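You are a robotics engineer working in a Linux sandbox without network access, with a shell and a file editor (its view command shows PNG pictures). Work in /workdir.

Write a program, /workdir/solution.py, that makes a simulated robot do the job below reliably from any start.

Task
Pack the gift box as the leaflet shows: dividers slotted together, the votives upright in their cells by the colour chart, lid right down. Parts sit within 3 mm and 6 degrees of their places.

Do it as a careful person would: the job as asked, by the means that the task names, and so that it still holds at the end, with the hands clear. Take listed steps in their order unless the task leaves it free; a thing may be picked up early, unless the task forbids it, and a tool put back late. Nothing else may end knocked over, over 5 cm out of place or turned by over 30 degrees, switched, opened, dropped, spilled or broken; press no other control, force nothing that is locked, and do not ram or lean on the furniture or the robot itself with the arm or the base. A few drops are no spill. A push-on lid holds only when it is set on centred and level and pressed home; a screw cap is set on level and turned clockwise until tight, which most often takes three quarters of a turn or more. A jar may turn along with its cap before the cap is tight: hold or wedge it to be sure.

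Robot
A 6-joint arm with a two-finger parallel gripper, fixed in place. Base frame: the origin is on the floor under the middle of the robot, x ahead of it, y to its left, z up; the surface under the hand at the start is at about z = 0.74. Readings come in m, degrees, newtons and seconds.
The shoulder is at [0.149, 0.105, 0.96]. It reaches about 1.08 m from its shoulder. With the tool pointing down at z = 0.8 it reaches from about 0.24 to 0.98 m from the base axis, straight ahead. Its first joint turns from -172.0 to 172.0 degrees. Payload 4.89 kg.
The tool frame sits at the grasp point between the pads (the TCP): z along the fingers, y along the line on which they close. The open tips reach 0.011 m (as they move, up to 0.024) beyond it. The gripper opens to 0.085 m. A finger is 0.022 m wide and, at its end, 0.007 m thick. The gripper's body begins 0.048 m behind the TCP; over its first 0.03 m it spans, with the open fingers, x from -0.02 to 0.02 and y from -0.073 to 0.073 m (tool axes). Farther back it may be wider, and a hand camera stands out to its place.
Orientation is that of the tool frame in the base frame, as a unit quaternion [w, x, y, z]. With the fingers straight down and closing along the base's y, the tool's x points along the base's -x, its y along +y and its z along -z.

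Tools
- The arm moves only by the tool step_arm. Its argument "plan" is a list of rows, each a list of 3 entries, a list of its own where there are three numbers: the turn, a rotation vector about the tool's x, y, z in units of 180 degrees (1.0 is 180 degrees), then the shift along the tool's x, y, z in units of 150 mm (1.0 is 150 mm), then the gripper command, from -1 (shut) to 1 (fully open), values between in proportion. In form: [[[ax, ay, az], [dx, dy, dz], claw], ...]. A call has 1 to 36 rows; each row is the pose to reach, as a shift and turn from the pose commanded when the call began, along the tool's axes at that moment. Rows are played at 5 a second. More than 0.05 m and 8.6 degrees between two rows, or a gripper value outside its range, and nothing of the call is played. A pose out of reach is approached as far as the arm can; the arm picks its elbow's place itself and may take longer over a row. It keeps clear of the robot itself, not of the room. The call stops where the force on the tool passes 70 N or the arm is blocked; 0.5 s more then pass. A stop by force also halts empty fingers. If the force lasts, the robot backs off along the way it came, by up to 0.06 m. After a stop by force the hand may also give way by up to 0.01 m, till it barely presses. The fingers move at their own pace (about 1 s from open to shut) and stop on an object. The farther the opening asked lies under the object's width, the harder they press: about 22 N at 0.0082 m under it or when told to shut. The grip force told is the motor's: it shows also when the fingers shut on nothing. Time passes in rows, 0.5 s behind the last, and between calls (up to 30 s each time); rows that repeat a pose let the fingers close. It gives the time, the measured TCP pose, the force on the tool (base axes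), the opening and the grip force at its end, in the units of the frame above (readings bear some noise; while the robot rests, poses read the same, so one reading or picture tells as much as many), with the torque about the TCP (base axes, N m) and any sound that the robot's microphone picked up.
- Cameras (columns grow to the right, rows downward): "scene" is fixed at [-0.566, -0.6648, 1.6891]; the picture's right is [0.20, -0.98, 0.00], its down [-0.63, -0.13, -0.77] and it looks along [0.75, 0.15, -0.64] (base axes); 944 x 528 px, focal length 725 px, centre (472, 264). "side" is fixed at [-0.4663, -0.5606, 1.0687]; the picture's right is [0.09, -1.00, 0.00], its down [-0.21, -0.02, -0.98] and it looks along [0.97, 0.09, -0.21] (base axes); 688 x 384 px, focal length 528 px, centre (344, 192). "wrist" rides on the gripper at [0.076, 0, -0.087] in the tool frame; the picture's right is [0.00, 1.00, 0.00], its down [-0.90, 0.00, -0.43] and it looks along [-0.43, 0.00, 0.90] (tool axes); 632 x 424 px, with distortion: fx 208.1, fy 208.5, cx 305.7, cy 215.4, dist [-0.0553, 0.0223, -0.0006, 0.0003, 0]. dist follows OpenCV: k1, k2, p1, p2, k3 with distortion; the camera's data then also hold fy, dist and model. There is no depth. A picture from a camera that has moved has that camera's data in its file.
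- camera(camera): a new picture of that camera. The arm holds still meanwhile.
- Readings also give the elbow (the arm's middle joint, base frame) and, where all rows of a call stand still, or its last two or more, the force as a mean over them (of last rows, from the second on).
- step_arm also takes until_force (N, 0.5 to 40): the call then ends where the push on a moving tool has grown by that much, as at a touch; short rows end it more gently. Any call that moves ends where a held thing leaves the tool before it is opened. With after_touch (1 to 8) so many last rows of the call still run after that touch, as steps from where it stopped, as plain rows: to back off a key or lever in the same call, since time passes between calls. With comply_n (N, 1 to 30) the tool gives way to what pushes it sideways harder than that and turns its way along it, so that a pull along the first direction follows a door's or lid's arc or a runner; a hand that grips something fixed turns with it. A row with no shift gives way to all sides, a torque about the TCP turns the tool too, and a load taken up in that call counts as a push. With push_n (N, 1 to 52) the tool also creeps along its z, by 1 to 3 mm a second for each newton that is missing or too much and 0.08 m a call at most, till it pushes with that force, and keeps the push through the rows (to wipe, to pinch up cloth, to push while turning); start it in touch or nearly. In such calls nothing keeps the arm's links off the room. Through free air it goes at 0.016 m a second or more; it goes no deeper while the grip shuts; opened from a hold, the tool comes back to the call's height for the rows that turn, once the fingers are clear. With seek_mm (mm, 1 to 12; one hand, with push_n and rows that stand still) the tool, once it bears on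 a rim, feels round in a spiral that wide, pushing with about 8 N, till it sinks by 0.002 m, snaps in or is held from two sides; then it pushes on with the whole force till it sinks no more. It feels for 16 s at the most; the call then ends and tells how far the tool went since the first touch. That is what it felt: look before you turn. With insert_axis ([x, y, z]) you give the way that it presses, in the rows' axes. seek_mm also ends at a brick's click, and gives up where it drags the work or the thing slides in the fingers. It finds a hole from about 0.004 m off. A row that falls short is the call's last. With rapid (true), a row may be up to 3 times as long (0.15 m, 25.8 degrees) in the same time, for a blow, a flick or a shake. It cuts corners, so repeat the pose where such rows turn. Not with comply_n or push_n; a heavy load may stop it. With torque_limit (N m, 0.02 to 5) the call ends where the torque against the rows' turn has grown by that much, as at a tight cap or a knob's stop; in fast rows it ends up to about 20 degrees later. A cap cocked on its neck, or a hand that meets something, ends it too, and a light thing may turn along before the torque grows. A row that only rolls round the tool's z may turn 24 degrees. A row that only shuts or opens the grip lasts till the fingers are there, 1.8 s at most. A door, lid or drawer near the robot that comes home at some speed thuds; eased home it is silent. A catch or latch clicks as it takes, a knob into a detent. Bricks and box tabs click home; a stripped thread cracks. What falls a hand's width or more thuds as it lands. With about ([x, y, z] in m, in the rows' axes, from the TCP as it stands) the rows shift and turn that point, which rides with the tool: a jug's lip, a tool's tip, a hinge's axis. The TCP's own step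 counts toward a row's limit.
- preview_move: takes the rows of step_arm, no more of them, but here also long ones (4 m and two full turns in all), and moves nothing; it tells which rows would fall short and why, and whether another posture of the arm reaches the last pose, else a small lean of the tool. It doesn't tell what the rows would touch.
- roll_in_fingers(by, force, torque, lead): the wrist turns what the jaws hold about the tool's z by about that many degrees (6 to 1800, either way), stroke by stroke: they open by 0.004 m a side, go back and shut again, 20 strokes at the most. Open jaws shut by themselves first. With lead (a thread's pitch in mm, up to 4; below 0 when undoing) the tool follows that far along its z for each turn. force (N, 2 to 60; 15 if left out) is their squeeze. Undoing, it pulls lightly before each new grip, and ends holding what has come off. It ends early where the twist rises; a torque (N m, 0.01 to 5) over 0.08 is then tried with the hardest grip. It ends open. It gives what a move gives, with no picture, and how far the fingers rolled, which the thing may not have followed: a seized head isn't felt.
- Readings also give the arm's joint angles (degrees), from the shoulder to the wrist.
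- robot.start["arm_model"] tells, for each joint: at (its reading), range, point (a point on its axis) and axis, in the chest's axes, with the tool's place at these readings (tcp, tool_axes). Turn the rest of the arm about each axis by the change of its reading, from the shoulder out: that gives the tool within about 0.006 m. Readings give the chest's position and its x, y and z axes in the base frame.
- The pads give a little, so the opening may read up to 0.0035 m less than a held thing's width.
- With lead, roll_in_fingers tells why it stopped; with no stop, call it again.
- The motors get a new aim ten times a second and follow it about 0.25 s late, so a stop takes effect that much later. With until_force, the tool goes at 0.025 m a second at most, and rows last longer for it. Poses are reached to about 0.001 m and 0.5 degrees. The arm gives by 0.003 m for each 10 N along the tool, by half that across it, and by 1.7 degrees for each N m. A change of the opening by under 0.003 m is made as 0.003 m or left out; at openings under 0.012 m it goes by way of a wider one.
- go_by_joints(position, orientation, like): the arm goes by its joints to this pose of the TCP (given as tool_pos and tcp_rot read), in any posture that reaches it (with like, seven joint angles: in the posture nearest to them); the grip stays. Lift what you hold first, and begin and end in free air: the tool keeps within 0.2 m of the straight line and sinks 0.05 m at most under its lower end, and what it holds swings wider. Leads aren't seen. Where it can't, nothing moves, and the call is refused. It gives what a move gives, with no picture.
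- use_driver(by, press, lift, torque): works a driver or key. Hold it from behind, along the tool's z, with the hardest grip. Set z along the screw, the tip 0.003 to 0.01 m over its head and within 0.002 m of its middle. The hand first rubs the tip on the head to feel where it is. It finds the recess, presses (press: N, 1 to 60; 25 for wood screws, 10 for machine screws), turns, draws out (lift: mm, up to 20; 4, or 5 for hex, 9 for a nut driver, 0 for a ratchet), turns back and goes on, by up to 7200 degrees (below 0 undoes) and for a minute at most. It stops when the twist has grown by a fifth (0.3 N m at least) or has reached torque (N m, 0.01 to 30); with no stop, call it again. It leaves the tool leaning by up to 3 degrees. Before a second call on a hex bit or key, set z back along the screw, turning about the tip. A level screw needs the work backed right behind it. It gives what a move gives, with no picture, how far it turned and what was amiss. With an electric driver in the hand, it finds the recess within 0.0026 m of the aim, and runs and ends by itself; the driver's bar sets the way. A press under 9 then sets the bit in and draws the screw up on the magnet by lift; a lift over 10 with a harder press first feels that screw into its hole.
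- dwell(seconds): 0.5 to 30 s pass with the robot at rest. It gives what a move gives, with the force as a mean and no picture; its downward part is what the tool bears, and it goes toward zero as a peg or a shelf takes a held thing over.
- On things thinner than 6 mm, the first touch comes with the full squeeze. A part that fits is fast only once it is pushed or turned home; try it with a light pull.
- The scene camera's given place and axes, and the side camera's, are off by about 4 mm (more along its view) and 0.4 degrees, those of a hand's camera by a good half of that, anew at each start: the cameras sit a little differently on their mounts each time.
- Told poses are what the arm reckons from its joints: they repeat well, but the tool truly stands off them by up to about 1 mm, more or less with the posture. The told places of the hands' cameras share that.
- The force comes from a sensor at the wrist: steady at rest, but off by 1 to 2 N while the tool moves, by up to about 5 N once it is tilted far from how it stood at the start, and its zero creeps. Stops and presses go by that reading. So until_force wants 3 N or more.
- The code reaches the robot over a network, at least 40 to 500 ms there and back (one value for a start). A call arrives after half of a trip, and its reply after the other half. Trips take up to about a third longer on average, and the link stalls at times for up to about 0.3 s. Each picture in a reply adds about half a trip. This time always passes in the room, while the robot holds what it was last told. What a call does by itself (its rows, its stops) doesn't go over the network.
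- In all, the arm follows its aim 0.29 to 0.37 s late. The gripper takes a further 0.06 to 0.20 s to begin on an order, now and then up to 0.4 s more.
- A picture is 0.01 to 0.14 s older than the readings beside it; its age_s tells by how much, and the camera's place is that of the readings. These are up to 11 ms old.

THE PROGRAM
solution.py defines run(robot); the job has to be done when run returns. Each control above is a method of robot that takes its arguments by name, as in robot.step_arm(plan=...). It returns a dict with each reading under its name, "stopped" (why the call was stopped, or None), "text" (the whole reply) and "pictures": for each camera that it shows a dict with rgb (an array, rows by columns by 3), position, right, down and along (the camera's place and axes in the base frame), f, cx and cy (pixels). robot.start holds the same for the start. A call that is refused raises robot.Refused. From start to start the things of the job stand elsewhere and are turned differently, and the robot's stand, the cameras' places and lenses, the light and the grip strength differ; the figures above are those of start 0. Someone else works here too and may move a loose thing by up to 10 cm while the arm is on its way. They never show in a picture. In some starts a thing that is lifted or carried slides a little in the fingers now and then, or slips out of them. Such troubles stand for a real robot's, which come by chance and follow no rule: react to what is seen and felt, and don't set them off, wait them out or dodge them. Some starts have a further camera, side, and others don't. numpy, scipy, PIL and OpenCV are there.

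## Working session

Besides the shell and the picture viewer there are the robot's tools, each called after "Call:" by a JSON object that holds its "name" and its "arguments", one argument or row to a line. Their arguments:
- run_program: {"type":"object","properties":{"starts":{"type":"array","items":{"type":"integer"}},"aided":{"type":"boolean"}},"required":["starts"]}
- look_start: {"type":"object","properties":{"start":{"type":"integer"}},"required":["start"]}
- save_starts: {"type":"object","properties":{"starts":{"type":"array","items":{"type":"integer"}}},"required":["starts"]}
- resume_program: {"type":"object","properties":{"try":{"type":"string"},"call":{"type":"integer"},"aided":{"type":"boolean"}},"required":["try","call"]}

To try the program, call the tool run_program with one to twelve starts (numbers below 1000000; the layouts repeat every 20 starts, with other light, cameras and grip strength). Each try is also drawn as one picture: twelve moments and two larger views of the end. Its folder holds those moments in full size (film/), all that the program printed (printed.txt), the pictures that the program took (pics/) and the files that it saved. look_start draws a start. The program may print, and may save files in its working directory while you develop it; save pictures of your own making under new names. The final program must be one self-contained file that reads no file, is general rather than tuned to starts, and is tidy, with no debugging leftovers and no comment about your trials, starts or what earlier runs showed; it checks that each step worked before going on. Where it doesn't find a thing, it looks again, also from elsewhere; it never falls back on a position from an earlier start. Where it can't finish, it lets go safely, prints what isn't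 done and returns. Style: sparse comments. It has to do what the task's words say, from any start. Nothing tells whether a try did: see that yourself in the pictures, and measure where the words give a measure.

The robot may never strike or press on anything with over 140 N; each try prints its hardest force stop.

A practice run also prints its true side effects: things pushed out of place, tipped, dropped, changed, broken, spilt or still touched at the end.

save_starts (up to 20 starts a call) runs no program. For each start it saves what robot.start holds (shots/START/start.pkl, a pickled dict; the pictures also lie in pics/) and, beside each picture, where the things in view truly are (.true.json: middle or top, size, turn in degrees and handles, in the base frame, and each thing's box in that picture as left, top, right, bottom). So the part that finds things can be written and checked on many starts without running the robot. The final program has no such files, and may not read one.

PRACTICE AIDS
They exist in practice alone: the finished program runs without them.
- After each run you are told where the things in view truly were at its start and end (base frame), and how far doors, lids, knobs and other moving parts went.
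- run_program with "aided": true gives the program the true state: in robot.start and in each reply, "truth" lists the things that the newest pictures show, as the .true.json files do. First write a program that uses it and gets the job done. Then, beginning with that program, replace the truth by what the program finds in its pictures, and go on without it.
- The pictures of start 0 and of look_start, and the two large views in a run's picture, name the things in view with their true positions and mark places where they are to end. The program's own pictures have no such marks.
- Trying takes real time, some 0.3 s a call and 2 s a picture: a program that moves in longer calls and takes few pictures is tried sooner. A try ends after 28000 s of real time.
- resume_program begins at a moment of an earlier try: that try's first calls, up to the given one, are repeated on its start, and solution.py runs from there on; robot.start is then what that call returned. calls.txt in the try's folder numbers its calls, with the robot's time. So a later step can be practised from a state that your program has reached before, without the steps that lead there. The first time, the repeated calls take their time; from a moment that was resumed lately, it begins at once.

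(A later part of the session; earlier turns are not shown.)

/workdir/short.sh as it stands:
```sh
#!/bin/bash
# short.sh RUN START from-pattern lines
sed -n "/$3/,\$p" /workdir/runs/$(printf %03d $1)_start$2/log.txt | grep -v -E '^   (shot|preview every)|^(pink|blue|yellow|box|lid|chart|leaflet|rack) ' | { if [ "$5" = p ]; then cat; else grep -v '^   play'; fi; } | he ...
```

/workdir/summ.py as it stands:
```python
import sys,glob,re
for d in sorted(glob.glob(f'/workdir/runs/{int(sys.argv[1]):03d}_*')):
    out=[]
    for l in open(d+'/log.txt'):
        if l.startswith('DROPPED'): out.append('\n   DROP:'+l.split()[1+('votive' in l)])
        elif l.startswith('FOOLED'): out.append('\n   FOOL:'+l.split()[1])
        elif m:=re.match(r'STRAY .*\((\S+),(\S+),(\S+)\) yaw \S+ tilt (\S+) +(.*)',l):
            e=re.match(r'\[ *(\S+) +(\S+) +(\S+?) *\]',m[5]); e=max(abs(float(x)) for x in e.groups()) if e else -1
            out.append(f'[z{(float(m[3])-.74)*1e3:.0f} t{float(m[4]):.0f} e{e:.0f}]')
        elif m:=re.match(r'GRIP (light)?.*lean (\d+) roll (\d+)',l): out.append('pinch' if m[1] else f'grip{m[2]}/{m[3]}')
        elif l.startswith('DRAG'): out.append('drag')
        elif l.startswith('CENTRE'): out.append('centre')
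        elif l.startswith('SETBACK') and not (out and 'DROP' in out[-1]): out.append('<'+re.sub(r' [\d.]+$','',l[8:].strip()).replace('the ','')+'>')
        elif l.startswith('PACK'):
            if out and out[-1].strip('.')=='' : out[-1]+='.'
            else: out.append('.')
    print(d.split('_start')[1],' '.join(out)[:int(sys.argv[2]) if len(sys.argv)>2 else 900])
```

```bash
cd /workdir && python3 summ.py 27; ./short.sh 27 40 STRAY 60 n 150 | grep -E 'STRAY|DRAG|GRIP|refit rack|short|grip'
```

```text
40 [z23 t90 e0] drag [z23 t90 e1] grip50/40 [z1 t90 e0] pinch [z65 t90 e0] grip50/40
STRAY divider (slots up) (0.5311,-0.2376,0.7633) yaw 61.41 tilt 90.0  [-0.3 -0.2 -0.3] yaw -0.4 tilt 90]
DRAG [-0.017  0.01   0.   ]
  short [ 0.  -0.2  3.2] [-0.7, -0.5, 0.7]
  refit rack 0.49 shift [-0.2  0.   0. ] 1.86 #27 [truth-est [ 0.1 -0.9  0. ] yaw 0.1 tilt 0]
STRAY divider (slots up) (0.5180,-0.2301,0.7633) yaw -118.58 tilt 90.0  [-0.2 -0.8 -0.3] yaw -0.4 tilt 90]
GRIP  -0.67 0.024 [-0.     0.    -0.015] lean 50 roll 40
  short [-1.   1.1  1.3] [-0.3, 0.3, 1.0]
  grip 0.0025 37.4
  refit rack 0.5 shift [-0.1 -0.1  0. ] 1.94 #46 [truth-est [ 0.3 -0.8  0. ] yaw 0.1 tilt 0]
STRAY divider (slots up) (0.6672,-0.0664,0.7413) yaw -60.26 tilt 90.0  [-0.2 -0.2 -0.3] yaw 0.3 tilt 90]
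GRIP light 2.67 0.046 [0.    0.02  0.015] lean 0 roll 0
  grip 0.03 12.2
  refit rack 0.53 shift [0.1 0.2 0. ] 2.01 #63 [truth-est [ 0.2 -1.   0. ] yaw -0.0 tilt 0]
STRAY divider (slots up) (0.7880,-0.1955,0.8048) yaw 123.28 tilt 90.0  [-0.5 -0.2  0.2] yaw -0.3 tilt 90]
GRIP  3.73 0.024 [0.    0.    0.037] lean 50 roll 40
  grip 0.0025 37.1
  refit rack 0.56 shift [ 0.1 -0.2  0. ] -0.1 #73 [truth-est [ 0.1 -0.8  0. ] yaw 0.1 tilt 0]
```

```bash
cd /workdir && ls && ls src && wc -l src/* && cat dev.json && cat build.py
```

```text
build.py
callat.sh
dev.json
dump.py
ed.py
lib.py
lib2.py
loc.py
moves.py
pics
probe.py
runs
short.sh
shots
show.py
slides.py
solution.py
src
src_v1
src_v2
start0
stats.py
summ.py
t1.py
t10.py
t11.py
t12.py
t13.py
t14.py
t15.py
t16.py
t17.py
t18.py
t19.py
t2.py
t20.py
t21.py
t22.py
t23.py
t24.py
t25.py
t26.py
t27.py
t28.py
t3.py
t30.py
t31.py
t32.py
t33.py
t34.py
t4.py
t5.py
t6.py
t7.py
t8.py
t9.py
vis.py
a_view.py
b_fit.py
c_things.py
d_hand.py
e_bench.py
f_job.py
g_rescue.py
h_run.py
z_debug.py
  211 src/a_view.py
  128 src/b_fit.py
  224 src/c_things.py
  198 src/d_hand.py
  267 src/e_bench.py
  194 src/f_job.py
  381 src/g_rescue.py
   61 src/h_run.py
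  117 src/z_debug.py
 1781 total
{"drop": [], "stop": true, "drag": 1}
import sys,glob,re
final=len(sys.argv)>1 and sys.argv[1]=='final'
text=''.join(open(f).read() for f in sorted(glob.glob('/workdir/src/*.py')) if not (final and 'z_debug' in f))
if final: text=''.join(l for l in text.splitlines(True) if not l.rstrip().endswith('#D'))
compile(text,'solution.py','exec')
open('/workdir/solution.py','w').write(text); print(len(text.splitlines()),'lines')
```

```bash
cd /workdir && cat src/a_view.py src/b_fit.py
```

```text
"""Packs the votive gift box: dividers, votives by the colour chart, lid."""
import contextlib
import copy
import itertools

import cv2
import numpy as np
from scipy import ndimage
from scipy.spatial import KDTree
from scipy.spatial.distance import cdist
from scipy.spatial.transform import Rotation

ATTEMPTS = 30
TABLE = 0.74
DOWN = np.diag([-1.0, 1.0, -1.0])
UP = np.array([0.0, 0.0, 1.0])
CAMERA_AT = np.array([0.0757, 0.0, -0.0872])
CAMERA_AXES = np.array([[0, 1, 0], [-0.90254, 0, -0.4306], [-0.4306, 0, 0.90254]]).T

# log(red / green) and log(blue / green), relative to the table top
HUES = {'table': (0.0, 0.0), 'cream': (0.04, -0.11), 'ribbon': (0.15, -0.07),
        'green': (-0.25, -0.11), 'brown': (0.23, -0.35), 'pink': (0.46, 0.0),
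        'blue': (-0.36, 0.13), 'yellow': (0.24, -0.70)}
KINDS = list(HUES) + ['dark']
COLOURS = ('pink', 'blue', 'yellow')
CHANNELS = {'light': (1 / 3, 1 / 3, 1 / 3), 'shade': (-1 / 3, -1 / 3, -1 / 3),
            'brown': (1, 0, -1), 'pink': (1, -0.7, -0.3), 'blue': (-1, 0.3, 0.7),
            'yellow': (0.3, 0.7, -1), 'red': (1, 0, 0), 'unred': (-1, 0, 0)}


def turn(axis, degrees):
    return Rotation.from_euler(axis, degrees, degrees=True).as_matrix()


def frame(position=(0, 0, 0), axes=np.eye(3)):
    result = np.eye(4)
    result[:3, :3], result[:3, 3] = axes, position
    return result


def level(x, y, z, yaw=0.0):
    return frame((x, y, z), turn('z', yaw))


def nudge(step):
    return frame(step[:3], Rotation.from_rotvec(step[3:6]).as_matrix())


def carry(pose, points):
    return np.asarray(points, float) @ pose[:3, :3].T + pose[:3, 3]


def inverse(pose):
    return np.linalg.inv(pose)


def wrap(angle, period=360.0):
    return (angle + period / 2) % period - period / 2


def heading(vector):
    return np.degrees(np.arctan2(vector[1], vector[0]))


def yaw_of(pose):
    return heading(pose[:3, 0])


def tilt_of(pose):
    return np.degrees(np.arccos(np.clip(pose[2, 2], -1, 1)))


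def turned_like(pose, other, period):
    """Of the poses that look the same, the one whose heading is nearest to the other's."""
    return pose @ level(0, 0, 0, period * round(wrap(yaw_of(other) - yaw_of(pose)) / period))


def apart(a, b):
    return np.linalg.norm(a[:2, 3] - b[:2, 3])


def unit(vectors):
    return vectors / np.maximum(np.linalg.norm(vectors, axis=-1, keepdims=True), 1e-12)


def grid(xs, ys, zs):
    return np.stack(np.meshgrid(xs, ys, zs, indexing='ij'), -1).reshape(-1, 3).astype(float)


def ring(radius, z, count):
    angles = np.arange(count) * 2 * np.pi / count
    return np.c_[radius * np.cos(angles), radius * np.sin(angles), np.full(count, z)]


def fourfold(points):
    return np.vstack([np.asarray(points, float) @ turn('z', 90 * k).T for k in range(4)])


def tip_length(opening):
    return 0.0237 - 0.0127 * (opening / 0.085) ** 2.5


class View:
    """A picture with its camera's geometry and its pixels sorted by colour."""

    def __init__(self, picture, mount=np.eye(4), opening=None, white=None):
        self.focal = np.array([picture['f'], picture.get('fy', picture['f'])])
        self.centre = np.array([picture['cx'], picture['cy']]) - 0.5
        self.lens = np.array(picture.get('dist', np.zeros(5)), float)
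        u, _, vt = np.linalg.svd(np.array([picture[k] for k in ('right', 'down', 'along')], float).T)
        self.told = frame(picture['position'], u @ vt)
        self.pose = self.told @ mount
        self.tool = self.told @ inverse(frame(CAMERA_AT, CAMERA_AXES))
        raw = np.asarray(picture['rgb'], np.float32)[..., :3]
        self.white = self.neutral(raw) if white is None else white
        self.rgb = raw / np.float32(self.white)
        self.hidden = np.zeros(raw.shape[:2], np.uint8)
        if opening is not None:
            self.hide_hand(opening)
        self.kinds = self.classify()
        self.cache = {}

    @staticmethod
    def neutral(raw):
        """The colour cast, taken from the bluest large grey area: the table top."""
        logs = np.log(cv2.blur(raw, (5, 5))[::3, ::3].reshape(-1, 3) + 4)
        hue = logs[:, [0, 2]] - logs[:, [1]]
        hue = hue[(logs[:, 1] > np.median(logs[:, 1]) - 0.3) & (np.abs(hue) < 0.17).all(1)]
        if len(hue) < 100:
            return np.ones(3)
        blueness = hue[:, 1] - hue[:, 0]
        red, blue = np.median(hue[blueness >= np.percentile(blueness, 85)], 0)
        return np.exp([red, 0.0, blue])

    def classify(self):
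        smooth = cv2.GaussianBlur(self.rgb, (0, 0), 0.8) + 4
        red, blue = np.log(smooth[..., 0] / smooth[..., 1]), np.log(smooth[..., 2] / smooth[..., 1])
        kinds = np.argmin([(red - u) ** 2 + (blue - v) ** 2 for u, v in HUES.values()], 0)
        dark = (kinds < 3) & (smooth[..., 1] < 0.36 * np.percentile(smooth[::4, ::4, 1], 90))
        return np.where(dark, KINDS.index('dark'), kinds).astype(np.uint8)

    def hide_hand(self, opening):
        half, tip = opening / 2, tip_length(opening) + 0.001
        pad = (0.012, [(half - 0.001, tip), (half + 0.009, tip), (half + 0.016, tip - 0.02),
                       (half - 0.001, tip - 0.04), (half + 0.016, tip - 0.04)])
        link = (0.02, [(half + 0.001, tip - 0.042), (half + 0.02, tip - 0.04), (half + 0.036, tip - 0.055),
                       (0.076, -0.07), (0.02, -0.09), (half / 2, -0.06)])
        palm = (0.03, [(0, -0.06), (0.04, -0.06), (0.04, -0.09), (0, -0.09)])
        for side in (1, -1):
            for depth, outline in (pad, link, palm):
                corners = [(x, side * y, z) for x in (-depth, depth) for y, z in outline]
                self.hidden |= self.outline(carry(self.tool, corners))
        self.hidden[:6] = 1
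        self.hidden = cv2.dilate(self.hidden, np.ones((5, 5), np.uint8))

    def outline(self, points):
        """The mask of a convex body."""
        mask = np.zeros_like(self.hidden)
        corners = np.round(self.project(points)).astype(np.int32)
        return cv2.fillConvexPoly(mask, cv2.convexHull(corners), 1)

    def without(self, bodies):
        """The same view with these bodies masked out."""
        other = copy.copy(self)
        other.hidden = np.bitwise_or.reduce([self.hidden] + [self.outline(points) for points in bodies])
        return other

    def plain(self, points, pose=None):
        """Image coordinates at unit focal length, before the lens distorts them."""
        pose = self.pose if pose is None else pose
        local = (np.asarray(points) - pose[:3, 3]) @ pose[:3, :3]
        return np.clip(local[..., :2] / np.maximum(local[..., 2:], 1e-4), -2.5, 2.5)

    def project(self, points, pose=None):
        xy = self.plain(points, pose)
        x, y = xy[..., 0], xy[..., 1]
        k1, k2, p1, p2, k3 = self.lens
        r = x * x + y * y
        gain = 1 + r * (k1 + r * (k2 + r * k3))
        bent = np.stack([x * gain + 2 * p1 * x * y + p2 * (r + 2 * x * x),
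                         y * gain + p1 * (r + 2 * y * y) + 2 * p2 * x * y], -1)
        return bent * self.focal + self.centre

    def read(self, image, pixels, outside=0.0):
        pixels = np.asarray(pixels, np.float32)
        if not pixels.size:
            return np.zeros(pixels.shape[:-1], np.float32)
        values = cv2.remap(image, pixels.reshape(len(pixels), -1, 2), None, cv2.INTER_LINEAR,
                           borderMode=cv2.BORDER_CONSTANT, borderValue=outside)
        return values.reshape(pixels.shape[:-1])

    def layer(self, name):
        """A 0..1 map of kinds joined by '|'; a leading '!' inverts it."""
        if name not in self.cache:
            wanted = [KINDS.index(kind) for kind in name.lstrip('!').split('|')]
            self.cache[name] = (np.isin(self.kinds, wanted) != name.startswith('!')).astype(np.float32)
        return self.cache[name]

    def channel(self, name):
        if ('channel', name) not in self.cache:
            self.cache['channel', name] = self.rgb @ np.float32(CHANNELS[name])
        return self.cache['channel', name]

    def open_at(self, pixels):
        return self.read(np.float32(self.hidden == 0), pixels) > 0.99

    def share(self, name, points):
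        """The share of the visible points that show this kind; NaN if few are visible."""
        pixels = self.project(points)
        seen = self.open_at(pixels)
        return float(self.read(self.layer(name), pixels)[seen].mean()) if seen.mean() > 0.25 else np.nan


def search(views, parts, yaws, centre, radius, pitch=0.004, count=1, spacing=0.03, unseen=0.45):
    """Slides a template over the table. Each part is a kind and points that should show it.

    Returns the best (score, pose) pairs; the score is the product of the parts' shares.
    """
    margin = int(max(np.linalg.norm(points[:, :2], axis=1).max() for _, points in parts) / pitch) + 2
    size = 2 * int(radius / pitch) + 1
    steps = (np.arange(size + 2 * margin) - margin - size // 2) * pitch
    planes, maps = {}, {}

    def plan(kind, z):
        if z not in planes:
            points = grid(centre[0] + steps, centre[1] + steps, [TABLE + z]).reshape(len(steps), -1, 3)
            pixels = [view.project(points) for view in views]
            planes[z] = [(view, at, view.open_at(at)) for view, at in zip(views, pixels)]
        if (kind, z) not in maps:
            total = sum(view.read(view.layer(kind), at) * seen for view, at, seen in planes[z])
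            number = sum(np.float32(seen) for _, _, seen in planes[z])
            maps[kind, z] = np.where(number > 0, total / np.maximum(number, 1), np.float32(unseen))
        return maps[kind, z]

    best, best_yaw = np.zeros((size, size), np.float32), np.zeros((size, size))
    for yaw in yaws:
        score = np.ones_like(best)
        for kind, points in parts:
            total = np.zeros_like(best)
            shifts = np.round((points @ turn('z', yaw).T)[:, :2] / pitch).astype(int) + margin
            for (i, j), z in zip(shifts, points[:, 2]):
                total += plan(kind, round(z, 4))[i:i + size, j:j + size]
            score *= total / len(points)
        score = cv2.GaussianBlur(score, (0, 0), 0.7)
        best_yaw[score > best] = yaw
        best = np.maximum(best, score)
    found = []
    offsets = steps[margin:-margin]
    for _ in range(count):
        i, j = np.unravel_index(best.argmax(), best.shape)
        found.append((float(best[i, j]), level(centre[0] + offsets[i], centre[1] + offsets[j], TABLE, best_yaw[i, j])))
        best[np.hypot(offsets[:, None] - offsets[i], offsets[None] - offsets[j]) < spacing] = 0
    return found


class Edges:
    """Points on a body's edges, in its own frame. The channel rises towards `bright`."""

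    def __init__(self, points, along, bright, channel):
        self.points = np.asarray(points, float).reshape(-1, 3)
        self.along = np.broadcast_to(np.asarray(along, float), self.points.shape)
        self.bright = np.broadcast_to(np.asarray(bright, float), self.points.shape)
        self.channel = channel

    def where(self, keep):
        return Edges(self.points[keep], self.along[keep], self.bright[keep], self.channel)


def silhouette(view, pose, corners, channel, gap=3.0):
    """The outline of a convex body as this view sees it."""
    flat = view.plain(carry(pose, corners)) * view.focal
    hull = cv2.convexHull(np.float32(flat), returnPoints=False)[:, 0]
    first, second = hull, np.roll(hull, -1)
    lengths = np.linalg.norm(flat[second] - flat[first], axis=1)
    ends = np.cumsum(lengths)
    marks = np.arange(gap / 2, max(ends[-1], gap), max(gap, ends[-1] / 300))
    side = np.minimum(np.searchsorted(ends, marks), len(ends) - 1)
    along = corners[second[side]] - corners[first[side]]
    points = corners[second[side]] - along * ((ends[side] - marks) / np.maximum(lengths[side], 1e-6))[:, None]
    return Edges(points, unit(along), unit(corners.mean(0) - points), channel)


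def trace(view, pose, edges, reach):
    """Finds each edge point in the picture: body points, found pixels, normals, which were found."""
    world = carry(pose, edges.points)
    pixels = view.project(world)
    tangent = unit(view.project(world + 1e-4 * edges.along @ pose[:3, :3].T) - pixels)
    normal = tangent[:, ::-1] * (1, -1)
    towards = view.project(world + 1e-4 * edges.bright @ pose[:3, :3].T) - pixels
    normal = normal * np.sign((towards * normal).sum(1))[:, None]
    seen = view.open_at((pixels[:, None] + np.array([-2, 2])[:, None] * normal[:, None])).all(1)
    if not seen.any():
        return np.zeros((0, 3)), np.zeros((0, 2)), np.zeros((0, 2)), np.zeros(0, bool)
    pixels, normal, tangent = pixels[seen], normal[seen], tangent[seen]
    offsets = np.arange(-reach - 2, reach + 2.01, 0.5)
    comb = (pixels[:, None, None] + offsets[:, None, None] * normal[:, None, None]
            + np.array([-1, 0, 1])[:, None] * tangent[:, None, None])
    profile = view.read(view.channel(edges.channel), comb).mean(2)
    slope = 2 * ndimage.gaussian_filter1d(profile, 1.2, axis=1, order=1)[:, 3:-3]
    offsets = offsets[3:-3]
    rows, k = np.arange(len(slope)), slope[:, 1:-1].argmax(1) + 1
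    before, top, after = slope[rows, k - 1], slope[rows, k], slope[rows, k + 1]
    shift = offsets[k] + 0.5 * np.clip((before - after) / np.minimum(2 * (before - 2 * top + after), -1e-6), -1, 1)
    found = (top >= before) & (top >= after) & (top > 3.0)
    return edges.points[seen], pixels + shift[:, None] * normal, normal, found


def settle(residuals, start, spread, scale):
    """Robust Gauss-Newton; `spread` says how far each unknown may be expected to stray from 0."""
    values, spread = np.array(start, float), np.asarray(spread, float)
    free = np.flatnonzero(spread)
    for _ in range(5):
        misses = residuals(values)
        slopes = np.array([(residuals(values + 1e-6 * np.eye(len(values))[k]) - misses) / 1e-6 for k in free]).T
        weighted = slopes.T / (1 + (misses / scale) ** 2)
        prior = 1 / spread[free] ** 2
        values[free] -= np.linalg.solve(weighted @ slopes + np.diag(prior), weighted @ misses + prior * values[free])
    return values


def fit(views, model, pose, spread, reaches=(6, 3, 2)):
    """Fits a body's pose to its edges. Returns it with the share of edge points that agree."""
    step = np.zeros(6)
    for reach in reaches:
        now = pose @ nudge(step)
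        traced = [(view,) + trace(view, now, edges, reach) for view in views for edges in model(view, now)]
        traced = [item for item in traced if len(item[1])]
        if sum(item[4].sum() for item in traced) < 8:
            return pose, 0.0

        def residuals(values):
            moved = pose @ nudge(values)
            return np.concatenate([((view.project(carry(moved, points)) - pixels) * normal).sum(1)[found]
                                   for view, points, pixels, normal, found in traced])

        step = settle(residuals, step, spread, max(0.5, reach / 4))
    nearest = min(np.linalg.norm(view.pose[:3, 3] - pose[:3, 3]) for view in views)
    agree = np.abs(residuals(step)) < np.clip(0.001 * views[0].focal[0] / nearest, 1, 1.6)
    return pose @ nudge(step), float(agree.sum() / sum(len(item[1]) for item in traced))
```

```bash
cd /workdir && cat src/c_things.py src/d_hand.py
```

```text
# Every body's frame lies in the middle of its foot, z up.
RIM, FLOOR, GROOVE, CELL = 0.0378, 0.0076, 0.0238, 0.0477
CARD_HEIGHT, CARD_THICKNESS, CARD_FOOT = 0.030, 0.0027, 0.012
VOTIVE_HEIGHT, LID_HEIGHT, RAILS = 0.050, 0.0635, 0.022
RACK_SLOTS = [level(0, y, CARD_FOOT) for y in (-0.06, -0.02, 0.02, 0.06)]
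CARD = np.vstack([grid([-0.0738, 0.0738], [-0.00135, 0.00135], [0.002, 0.028]),
                  grid([-0.0718, 0.0718], [-0.00135, 0.00135], [0, CARD_HEIGHT])])
VOTIVE = np.vstack([ring(0.0168, 0, 48), ring(0.0197, 0.048, 48), ring(0.0172, VOTIVE_HEIGHT, 48)])
LID = grid([-0.081, 0.081], [-0.081, 0.081], [0, LID_HEIGHT])
BOX = grid([-0.081, 0.081], [-0.081, 0.081], [0, RIM])
RACK_PARTS = [grid(xs, [-0.0803, 0.0803], zs) for xs, zs in (
    ((-0.06, 0.06), (0, 0.009)), ((-0.056, -0.04), (0.009, 0.0195)), ((0.04, 0.056), (0.009, 0.0195)))]
RACK = np.vstack(RACK_PARTS) * (1, 1, 1.1)
BODIES = {'card': CARD, 'votive': VOTIVE, 'lid': LID}
ON_TABLE = (0.02, 0.02, 0.001, 0, 0, 0.2)
ANYHOW = (0.01, 0.01, 0.01, 0.2, 0.2, 0.2)
WOOD = 'brown|yellow'


def board(across, up):
    """Points on the sloping face of the leaflet or the chart, seen from the front."""
    return grid(across, up, [0]) @ turn('x', 62).T


DISCS = board([-0.039, 0, 0.039], [0.107, 0.068, 0.029]).reshape(3, 3, 3).transpose(1, 0, 2)
BOX_TEMPLATE = [('cream', fourfold(grid([0.066], np.linspace(-0.06, 0.06, 6), [RIM]))),
                ('!cream', fourfold(grid([0.084], np.linspace(-0.07, 0.07, 6), [RIM]))),
                ('table', fourfold(grid([0.112], [-0.05, 0, 0.05], [0]))),
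                ('!table', fourfold(grid([0.073], [-0.072, 0], [RIM])))]
LID_TEMPLATE = [('green', fourfold(grid([0.017, 0.045, 0.074], [0.017, 0.045, 0.074], [LID_HEIGHT]))),
                ('ribbon', fourfold(grid([0.03, 0.05, 0.07], [-0.003, 0.003], [LID_HEIGHT])))]
RACK_TEMPLATE = [(WOOD, grid([-0.054, 0.054], np.linspace(-0.074, 0.074, 7), [0.012])),
                 (WOOD, grid(np.linspace(-0.054, 0.054, 5), [-0.074, 0, 0.074], [0.012])),
                 ('!' + WOOD, grid([-0.068, 0.068], [-0.078, -0.04, 0, 0.04, 0.078], [0.012])),
                 ('!' + WOOD, grid(np.linspace(-0.05, 0.05, 5), [-0.09, 0.09], [0.012]))]
CHART_TEMPLATE = [('pink|blue|yellow', DISCS.reshape(-1, 3)),
                  ('cream', board([-0.0195, 0.0195], [0.0485, 0.0875])),
                  ('cream', np.vstack([board([-0.064, 0.064], [0.029, 0.068, 0.107]), board([-0.04, 0, 0.04], [0.14])]))]
LEAFLET_TEMPLATE = [('cream', board(np.linspace(-0.2, 0.2, 12), [0.012])),
                    ('cream', board([-0.2, 0.2], [0.012, 0.06, 0.12])),
                    ('table', grid(np.linspace(-0.2, 0.2, 12), [-0.012], [0])),
                    ('table', board([-0.225], [0.0, 0.012])), ('table', board([0.225], [0.0, 0.012])),
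                    ('green', board([0.09, 0.125], [0.025, 0.065]))]
PACKED_TEMPLATE = [('!table', fourfold(grid([0.073], np.linspace(-0.072, 0.048, 6), [RIM]))),
                   ('table', fourfold(grid([0.112], [-0.05, 0, 0.05], [0]))),
                   ('!green', grid([-CELL, 0, CELL], [-CELL, 0, CELL], [RIM])),
                   ('green|cream|dark', fourfold(grid([0.0765], np.linspace(-0.072, 0.048, 6), [RIM]))),
                   ('!cream', fourfold(grid([0.084], np.linspace(-0.07, 0.07, 6), [RIM])))]
TEMPLATES = {'box': (BOX_TEMPLATE, range(0, 90, 6), 0.35), 'lid': (LID_TEMPLATE, range(0, 90, 6), 0.4),
             'rack': (RACK_TEMPLATE, range(0, 180, 6), 0.3), 'chart': (CHART_TEMPLATE, range(0, 360, 8), 0.45),
             'leaflet': (LEAFLET_TEMPLATE, range(0, 360, 3), 0.4)}


def span(half, step=0.006):
    return np.linspace(-half, half, int(2 * half / step) + 2)


SOLIDS = {'votive': np.vstack([ring(0.019, z, 16) for z in (0.002, 0.018, 0.034, 0.05)]),
          'box': np.vstack([fourfold(grid([0.071, 0.079], span(0.079), [RIM])),
                            fourfold(grid([0.079], span(0.079), [0.019])), grid(span(0.07, 0.02), span(0.07, 0.02), [FLOOR])]),
          'lid': np.vstack([fourfold(grid([0.081], span(0.081, 0.01), [0, 0.03, LID_HEIGHT])),
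                            grid(span(0.07, 0.02), span(0.07, 0.02), [LID_HEIGHT]), ring(0.0125, 0.084, 6)]),
          'rack': np.vstack([grid(span(0.06), span(0.08), [0.009]),
                             grid([-0.056, -0.04, 0.04, 0.056], span(0.08), [RAILS])]),
          'card': grid(span(0.074), [0], [0, 0.015, CARD_HEIGHT]),
          'chart': np.vstack([board(span(0.07, 0.02), np.linspace(0, 0.157, 9)), grid(span(0.07, 0.02), [0.08], [0, 0.06])]),
          'leaflet': np.vstack([board(span(0.21, 0.02), np.linspace(0, 0.3, 16)), grid(span(0.21, 0.02), [0.07, 0.14], [0, 0.1])])}


def votive_template(colour):
    return [(colour, ring(0.014, 0.048, 8)), (shaded(colour), ring(0.012, 0.028, 6)),
            (shaded(colour), ring(0.011, 0.008, 6))]


def shaded(colour):
    return WOOD if colour == 'yellow' else colour


def box_edges(view, pose):
    spots = np.arange(-0.068, 0.069, 0.003)
    eye = inverse(pose) @ view.pose[:, 3]
    edges = []
    for offset, facing, ys in ((0.075, -1, spots[np.abs(np.abs(spots) - GROOVE) > 0.005]), (0.078, 1, spots)):
        points = fourfold(grid([offset], ys, [RIM]))
        outward = fourfold(np.tile([1, 0, 0], (len(ys), 1)))
        side = Edges(points, np.cross(UP, outward), facing * outward, 'light')
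        edges.append(side if facing < 0 else side.where((unit(eye[:3] - points) * outward).sum(1) < -0.15))
    return edges


def lid_edges(view, pose):
    spots = np.arange(0.028, 0.078, 0.003)
    ribbons = [Edges(fourfold(grid(spots, [side * 0.0093], [LID_HEIGHT])), fourfold(np.tile([1, 0, 0], (len(spots), 1))),
                     fourfold(np.tile([0, -side, 0], (len(spots), 1))), 'red') for side in (1, -1)]
    return ribbons + [silhouette(view, pose, LID, 'unred', 5)]


def righted(pose):
    """A pose stood upright, as a divider that leans in the rack is by the grip."""
    return level(*carry(pose, (0, 0, 0.005))[:2], pose[2, 3], yaw_of(pose))


def rack_edges(view, pose):
    mask = np.bitwise_or.reduce([view.outline(carry(pose, part)) for part in RACK_PARTS])
    inner = np.float32(cv2.erode(mask, np.ones((5, 5))))
    outlines = [silhouette(view, pose, part, 'brown') for part in RACK_PARTS]
    return [edges.where(view.read(inner, view.project(carry(pose, edges.points))) < 0.5) for edges in outlines]


def card_edges(view, pose):
    """The parts of a divider's outline that aren't seen against card or wood."""
    edges = silhouette(view, pose, CARD, 'brown', 1)
    pixels = view.project(carry(pose, edges.points))
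    normal = unit(view.project(carry(pose, edges.points + 1e-4 * edges.along)) - pixels)[:, ::-1] * (1, -1)
    sides = [view.read(view.layer(WOOD), pixels + step * normal) for step in (-5, 5)]
    return [edges.where(np.minimum(*sides) < 0.3)]


def card_end_edges(view, pose):
    """The ends of a divider, which stand out from the rack."""
    edges = silhouette(view, pose, CARD, 'brown', 1)
    rack = view.outline(carry(pose @ level(0, 0, -CARD_FOOT), RACK * (1.04, 2, 1)))
    return [edges.where(view.read(np.float32(rack), view.project(carry(pose, edges.points))) < 0.1)]


def votive_edges(colour, above=-1.0):
    def model(view, pose):
        edges = silhouette(view, pose, VOTIVE, colour, 2)
        edges = edges.where(edges.points[:, 2] > above)
        if not len(edges.points):
            return []
        pixels = view.project(carry(pose, edges.points))
        beyond = pixels + 5 * unit(pixels - pixels.mean(0))
        alone = view.read(view.layer(colour), beyond) < 0.5
        return [edges.where(alone) if alone.mean() > 0.6 else edges]
    return model


class Thing:
    """A body; its sort is a votive's colour, or whether a divider's slots are to face up or down."""

    def __init__(self, kind, pose, sort=None):
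        self.kind, self.pose, self.sort = kind, pose, sort

    def __str__(self):
        return {'card': f'divider (slots {self.sort})', 'votive': f'{self.sort} votive'}.get(self.kind, self.kind)

    def at(self, pose):
        return Thing(self.kind, pose, self.sort)

    def like(self, other):
        return (self.kind, self.sort) == (other.kind, other.sort)

    @property
    def edges(self):
        models = {'box': box_edges, 'lid': lid_edges, 'rack': rack_edges, 'card': card_edges}
        boxed = self.pose[2, 3] > TABLE + FLOOR / 2
        return models.get(self.kind) or votive_edges(self.sort, 0.035 if boxed else -1.0)

    def measure(self, *views):
        """Where a part that stands ready is seen, and the share of its edges that agree."""
        if self.kind != 'card':
            return fit(views, self.edges, self.pose, (0.02, 0.02, 0, 0, 0, 0.2 * (self.kind == 'lid')), (9, 4, 2))
        starts = [self.pose @ frame(axes=turn('x', lean)) for lean in (0, -9, 9)]
        fits = [fit(views, card_end_edges, start, (0.01, 0.003, 0.0002, 0.05, 0, 0.02)) for start in starts]
        return max(fits, key=lambda item: round(item[1], 1))


def fit_mount(views, box):
    """Fits the hand camera's true place on its mount, and the box, to several views of the box."""
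    values = np.zeros(12)
    spread = (0.005,) * 3 + (0.008,) * 3 + (0.02, 0.02, 0.0007, 0, 0, 0.2)
    for reach in (9, 6, 4, 3, 2, 2):
        traced = []
        for view in views:
            view.pose, now = view.told @ nudge(values[:6]), box @ nudge(values[6:])
            seen, _ = fit([view], box_edges, now, (0.02, 0.02, 0.01, 0, 0, 0.2), (reach, reach / 2, 2))
            traced += [(view,) + trace(view, seen, edges, 2) for edges in box_edges(view, seen)]

        def residuals(guess):
            mount, pose = nudge(guess[:6]), box @ nudge(guess[6:])
            return np.concatenate([((view.project(carry(pose, points), view.told @ mount) - pixels) * normal).sum(1)[found]
                                   for view, points, pixels, normal, found in traced]) / 3

        values = settle(residuals, values, spread, max(0.15, (reach - 2) / 3))
    mount, box = nudge(values[:6]), box @ nudge(values[6:])
    agreement = []
    for view in views:
        view.pose = view.told @ mount
        seen, share = fit([view], box_edges, box, ON_TABLE, (2,))
        agreement.append(share if apart(seen, box) < 0.001 else 0.0)
    return mount, box, agreement


def chart_colours(view, chart):
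    """The chart's colours, top row first, or None if they aren't plain to see."""
    patch = ring(0.007, 0, 6) @ turn('x', 62).T
    shares = np.array([[view.share(colour, carry(chart, disc + patch)) for colour in COLOURS]
                       for disc in DISCS.reshape(-1, 3)])
    pattern = [COLOURS[k] for k in shares.argmax(1)]
    return pattern if (shares.max(1) > 0.7).all() and all(pattern.count(colour) == 3 for colour in COLOURS) else None


def ends_shown(views, card):
    """How much is seen of a divider's ends, which stand out from the rack."""
    ends = carry(card, grid([-0.069, 0.069], [0], [0.008, 0.015, 0.022]))
    return np.fmax.reduce([view.share(WOOD, ends) for view in views])


def notch_depth(views, card):
    """How much the top edge of a divider darkens where its slots would open."""
    dips = []
    for view, x in itertools.product(views, (-GROOVE, GROOVE)):
        xs = x + np.arange(-0.012, 0.0121, 0.0005)
        pixels = view.project(carry(card, grid(xs, np.linspace(-0.002, 0.002, 9), [CARD_HEIGHT]))).reshape(len(xs), 9, 2)
        if view.open_at(pixels).all():
            strip = view.read(view.channel('light'), pixels)
            flanks = np.abs(xs - x) > 0.006
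            line = strip[:, strip[flanks].mean(0).argmax()]
            trend = np.polyval(np.polyfit(xs[flanks], line[flanks], 1), xs)
            dips.append(np.abs(line / trend - 1)[np.abs(xs - x) < 0.003].mean())
    return dips


WRIST_RADIUS = 0.055


class Setback(Exception):
    """A step didn't work; the table has to be looked over before going on."""


class Stuck(Exception):
    """The job can't go on."""


def pointing_down(position, yaw, lean=0.0):
    """A pose of the hand; at a yaw equal to its bearing the camera is on the robot's side."""
    return frame(position, turn('z', yaw) @ DOWN @ turn('y', -lean))


def facing(pose):
    return heading(pose[:3, 1]) - 90


def lean_of(pose):
    return 180 - tilt_of(pose)


def twist(pose):
    """How far the wrist is turned from the middle of its range."""
    return wrap(facing(pose) - heading(pose[:3, 3]) + 12)


def easiest(poses):
    return min(poses, key=lambda pose: abs(twist(pose)))


def raised(pose, height):
    return frame((0, 0, height)) @ pose


def at_height(pose, z):
    return raised(pose, z - pose[2, 3])


def between(a, b, share):
    spin = Rotation.from_matrix(a[:3, :3].T @ b[:3, :3]).as_rotvec()
    return frame(a[:3, 3] + share * (b[:3, 3] - a[:3, 3]), a[:3, :3] @ Rotation.from_rotvec(share * spin).as_matrix())


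def angle_between(a, b):
    return np.degrees(Rotation.from_matrix(a[:3, :3].T @ b[:3, :3]).magnitude())


def waypoints(stops, stride):
    """Poses along straight legs, at most a stride apart, closer at the start and the end."""
    legs = [max(np.linalg.norm(b[:3, 3] - a[:3, 3]) / stride, angle_between(a, b) / 8, 1e-6)
            for a, b in zip(stops, stops[1:])]
    ends = np.cumsum(legs)
    count = int(ends[-1] + 2.6) if ends[-1] > 0.4 else 1
    steps = np.minimum(1, 0.4 * np.minimum(np.arange(count) + 1, count - np.arange(count)))
    marks = np.cumsum(steps) / steps.sum() * ends[-1]
    chosen = np.minimum(np.searchsorted(ends, marks), len(legs) - 1)
    return [between(stops[k], stops[k + 1], 1 - (ends[k] - mark) / legs[k]) for k, mark in zip(chosen, marks)]


def hand_blocks(opening):
    """Boxes that enclose one half of the hand, in the tool's frame."""
    half, tip = opening / 2, tip_length(opening)
    return np.array([((-0.011, half, tip - 0.008), (0.011, half + 0.008, tip)),
                     ((-0.011, half, tip - 0.033), (0.011, half + 0.013, tip - 0.008)),
                     ((-0.014, half, tip - 0.045), (0.014, half + 0.02, tip - 0.033)),
                     ((-0.02, 0, -0.09), (0.02, half + 0.034, tip - 0.045)),
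                     ((-0.02, 0, -0.09), (0.02, 0.066, -0.052)),
                     ((-0.06, 0, -0.28), (0.05, 0.05, -0.085)),
                     ((0.04, 0, -0.14), (0.112, 0.028, -0.075))])


def wrist_balls(pose):
    """The middles of balls that enclose the arm's wrist joints."""
    last = carry(pose, (0, 0, -0.242))
    left = turn('z', heading(last) + 75)[:, 0]
    middle = last - 0.1 * unit(np.cross(pose[:3, 2], left))
    return np.array([last, middle, middle - 0.06 * left, middle - 0.127 * left])


def underside(pose, opening, load=None):
    """The height above the table of the lowest point of the hand and of what it holds."""
    up = pose[2, :3] * (1, -np.sign(pose[2, 1]), 1)
    lows = [pose[2, 3] + (hand_blocks(opening) * up).min(1).sum(1).min(), wrist_balls(pose)[:, 2].min() - WRIST_RADIUS]
    if load:
        lows.append(carry(pose @ load.pose, BODIES[load.kind])[:, 2].min())
    return min(lows) - TABLE


def clearance(pose, opening, points, load=None):
    """The least distance from these points to the wrist, the hand and what it holds."""
    local = carry(inverse(pose), points)
    folded = np.c_[local[:, 0], np.abs(local[:, 1]), local[:, 2]]
    gaps = [(folded, low, high) for low, high in hand_blocks(opening)]
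    if load:
        gaps.append((carry(inverse(load.pose), local), BODIES[load.kind].min(0), BODIES[load.kind].max(0)))
    hand = min((np.maximum(np.maximum(low - at, at - high), 0) ** 2).sum(1).min() for at, low, high in gaps)
    return min(np.sqrt(hand), cdist(wrist_balls(pose), points).min() - WRIST_RADIUS)


class Hand:
    """The arm with its gripper and its camera."""

    def __init__(self, robot):
        self.robot, self.reading = robot, robot.start
        self.aim, self.unsure = self.pose, True
        self.opening, self.load, self.grip, self.left_at = 0.085, None, 0.0, self.pose
        self.mount, self.white = np.eye(4), None

    @property
    def pose(self):
        w, x, y, z = self.reading['tcp_rot']
        return frame(self.reading['tool_pos'], Rotation.from_quat([x, y, z, w]).as_matrix())

    @property
    def width(self):
        return self.reading['gripper_width']

    @property
    def squeezing(self):
        return self.reading['gripper_force'] > 0.6

    def rows(self, poses):
        rows, last = [], np.zeros(3)
        for step in inverse(self.aim) @ np.array(poses):
            spin = Rotation.from_matrix(step[:3, :3]).as_rotvec() / np.pi
            last = min(spin, spin - 2 * unit(spin), key=lambda option: np.linalg.norm(option - last))
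            rows.append([last.tolist(), (step[:3, 3] / 0.15).tolist(), float(np.clip(self.opening / 0.0425 - 1, -1, 1))])
        return rows

    def play(self, poses, **options):
        """One call of the arm. Rows count from the commanded pose, which is tracked here."""
        start = self.aim
        self.reading = self.robot.step_arm(plan=self.rows(poses), **options)
        text = self.reading['text']
        stopped = bool(self.reading['stopped']) or 'out of reach' in text
        trust = 1.0 if stopped or self.unsure else min(1.0, 0.35 + 3 * np.linalg.norm(poses[-1][:3, 3] - start[:3, 3]))
        log('   play', len(poses), options, self.reading['t'], ps(self.pose), 'miss', np.round((self.pose - poses[-1])[:3, 3] * 1e3, 1), round(angle_between(self.pose, poses[-1]), 2), self.reading['contact_force'], self.width, (self.reading['stopped'] or 'SHORT' * stopped)[:70], level=2)  #D
        note(self)  #D
        self.aim, self.unsure = between(poses[-1], self.pose, trust), stopped
        if self.load and (self.width < self.grip / 2 or not self.squeezing or 'left the tool' in text):
            lost, self.load, self.left_at = self.load, None, self.pose
            raise Setback(f'the {lost} slipped out of the fingers')
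        return not stopped

    def move(self, *stops, stride=0.04, **options):
        """Goes through the stops. False if the arm was stopped on the way."""
        poses = waypoints((self.aim,) + stops, stride) + [stops[-1]]
        calls = -(-len(poses) // 22)
        size = -(-len(poses) // calls)
        return all(self.play(poses[k:k + size], **options) for k in range(0, len(poses), size))

    def feel(self, goal, force=4.0):
        """Goes slowly to the goal. False if it touched something first."""
        return self.move(goal, stride=0.01, until_force=force)

    def wiggle(self, start, depth):
        """Sinks from the start in small circles, so that an edge finds its way into a slot."""
        radii = 0.0015 * np.minimum(1, np.minimum(np.arange(1, 25) / 2, np.arange(23, -1, -1) / 4))
        self.play([frame(turn('z', 45 * k) @ (radius, 0, -depth * k / 23)) @ start for k, radius in enumerate(radii)],
                  until_force=8)

    def press(self, force):
        """Pushes straight down with this force, for as long as the tool sinks."""
        for _ in range(5):
            height = self.pose[2, 3]
            self.play([self.aim] * 5, push_n=force, insert_axis=(-self.aim[2, :3]).tolist())
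            self.aim, self.unsure = self.pose, True
            log('   pressed', np.round((self.pose[2, 3] - height) * 1e3, 1), self.reading['contact_force'])  #D
            if self.pose[2, 3] > height - 0.001:
                break

    def set_fingers(self, opening):
        self.opening = opening
        self.play([self.aim] * 2)

    def let_go(self, opening):
        self.load, self.left_at = None, self.pose
        self.set_fingers(opening)

    def reaches(self, *poses):
        reply = self.robot.preview_move(plan=self.rows(poses))
        log('   preview', reply['text'], level=2)  #D
        return 'every row is in reach' in reply['text']

    def load_bodies(self, pose):
        return [carry(pose @ self.load.pose, BODIES[self.load.kind] * 1.08)] if self.load else []

    def look(self):
        reply = self.robot.camera(camera='wrist')
        view = View(reply['pictures']['wrist'], self.mount, self.width, self.white)
        self.white = view.white
        keep(reply, view, self)  #D
        return view
```

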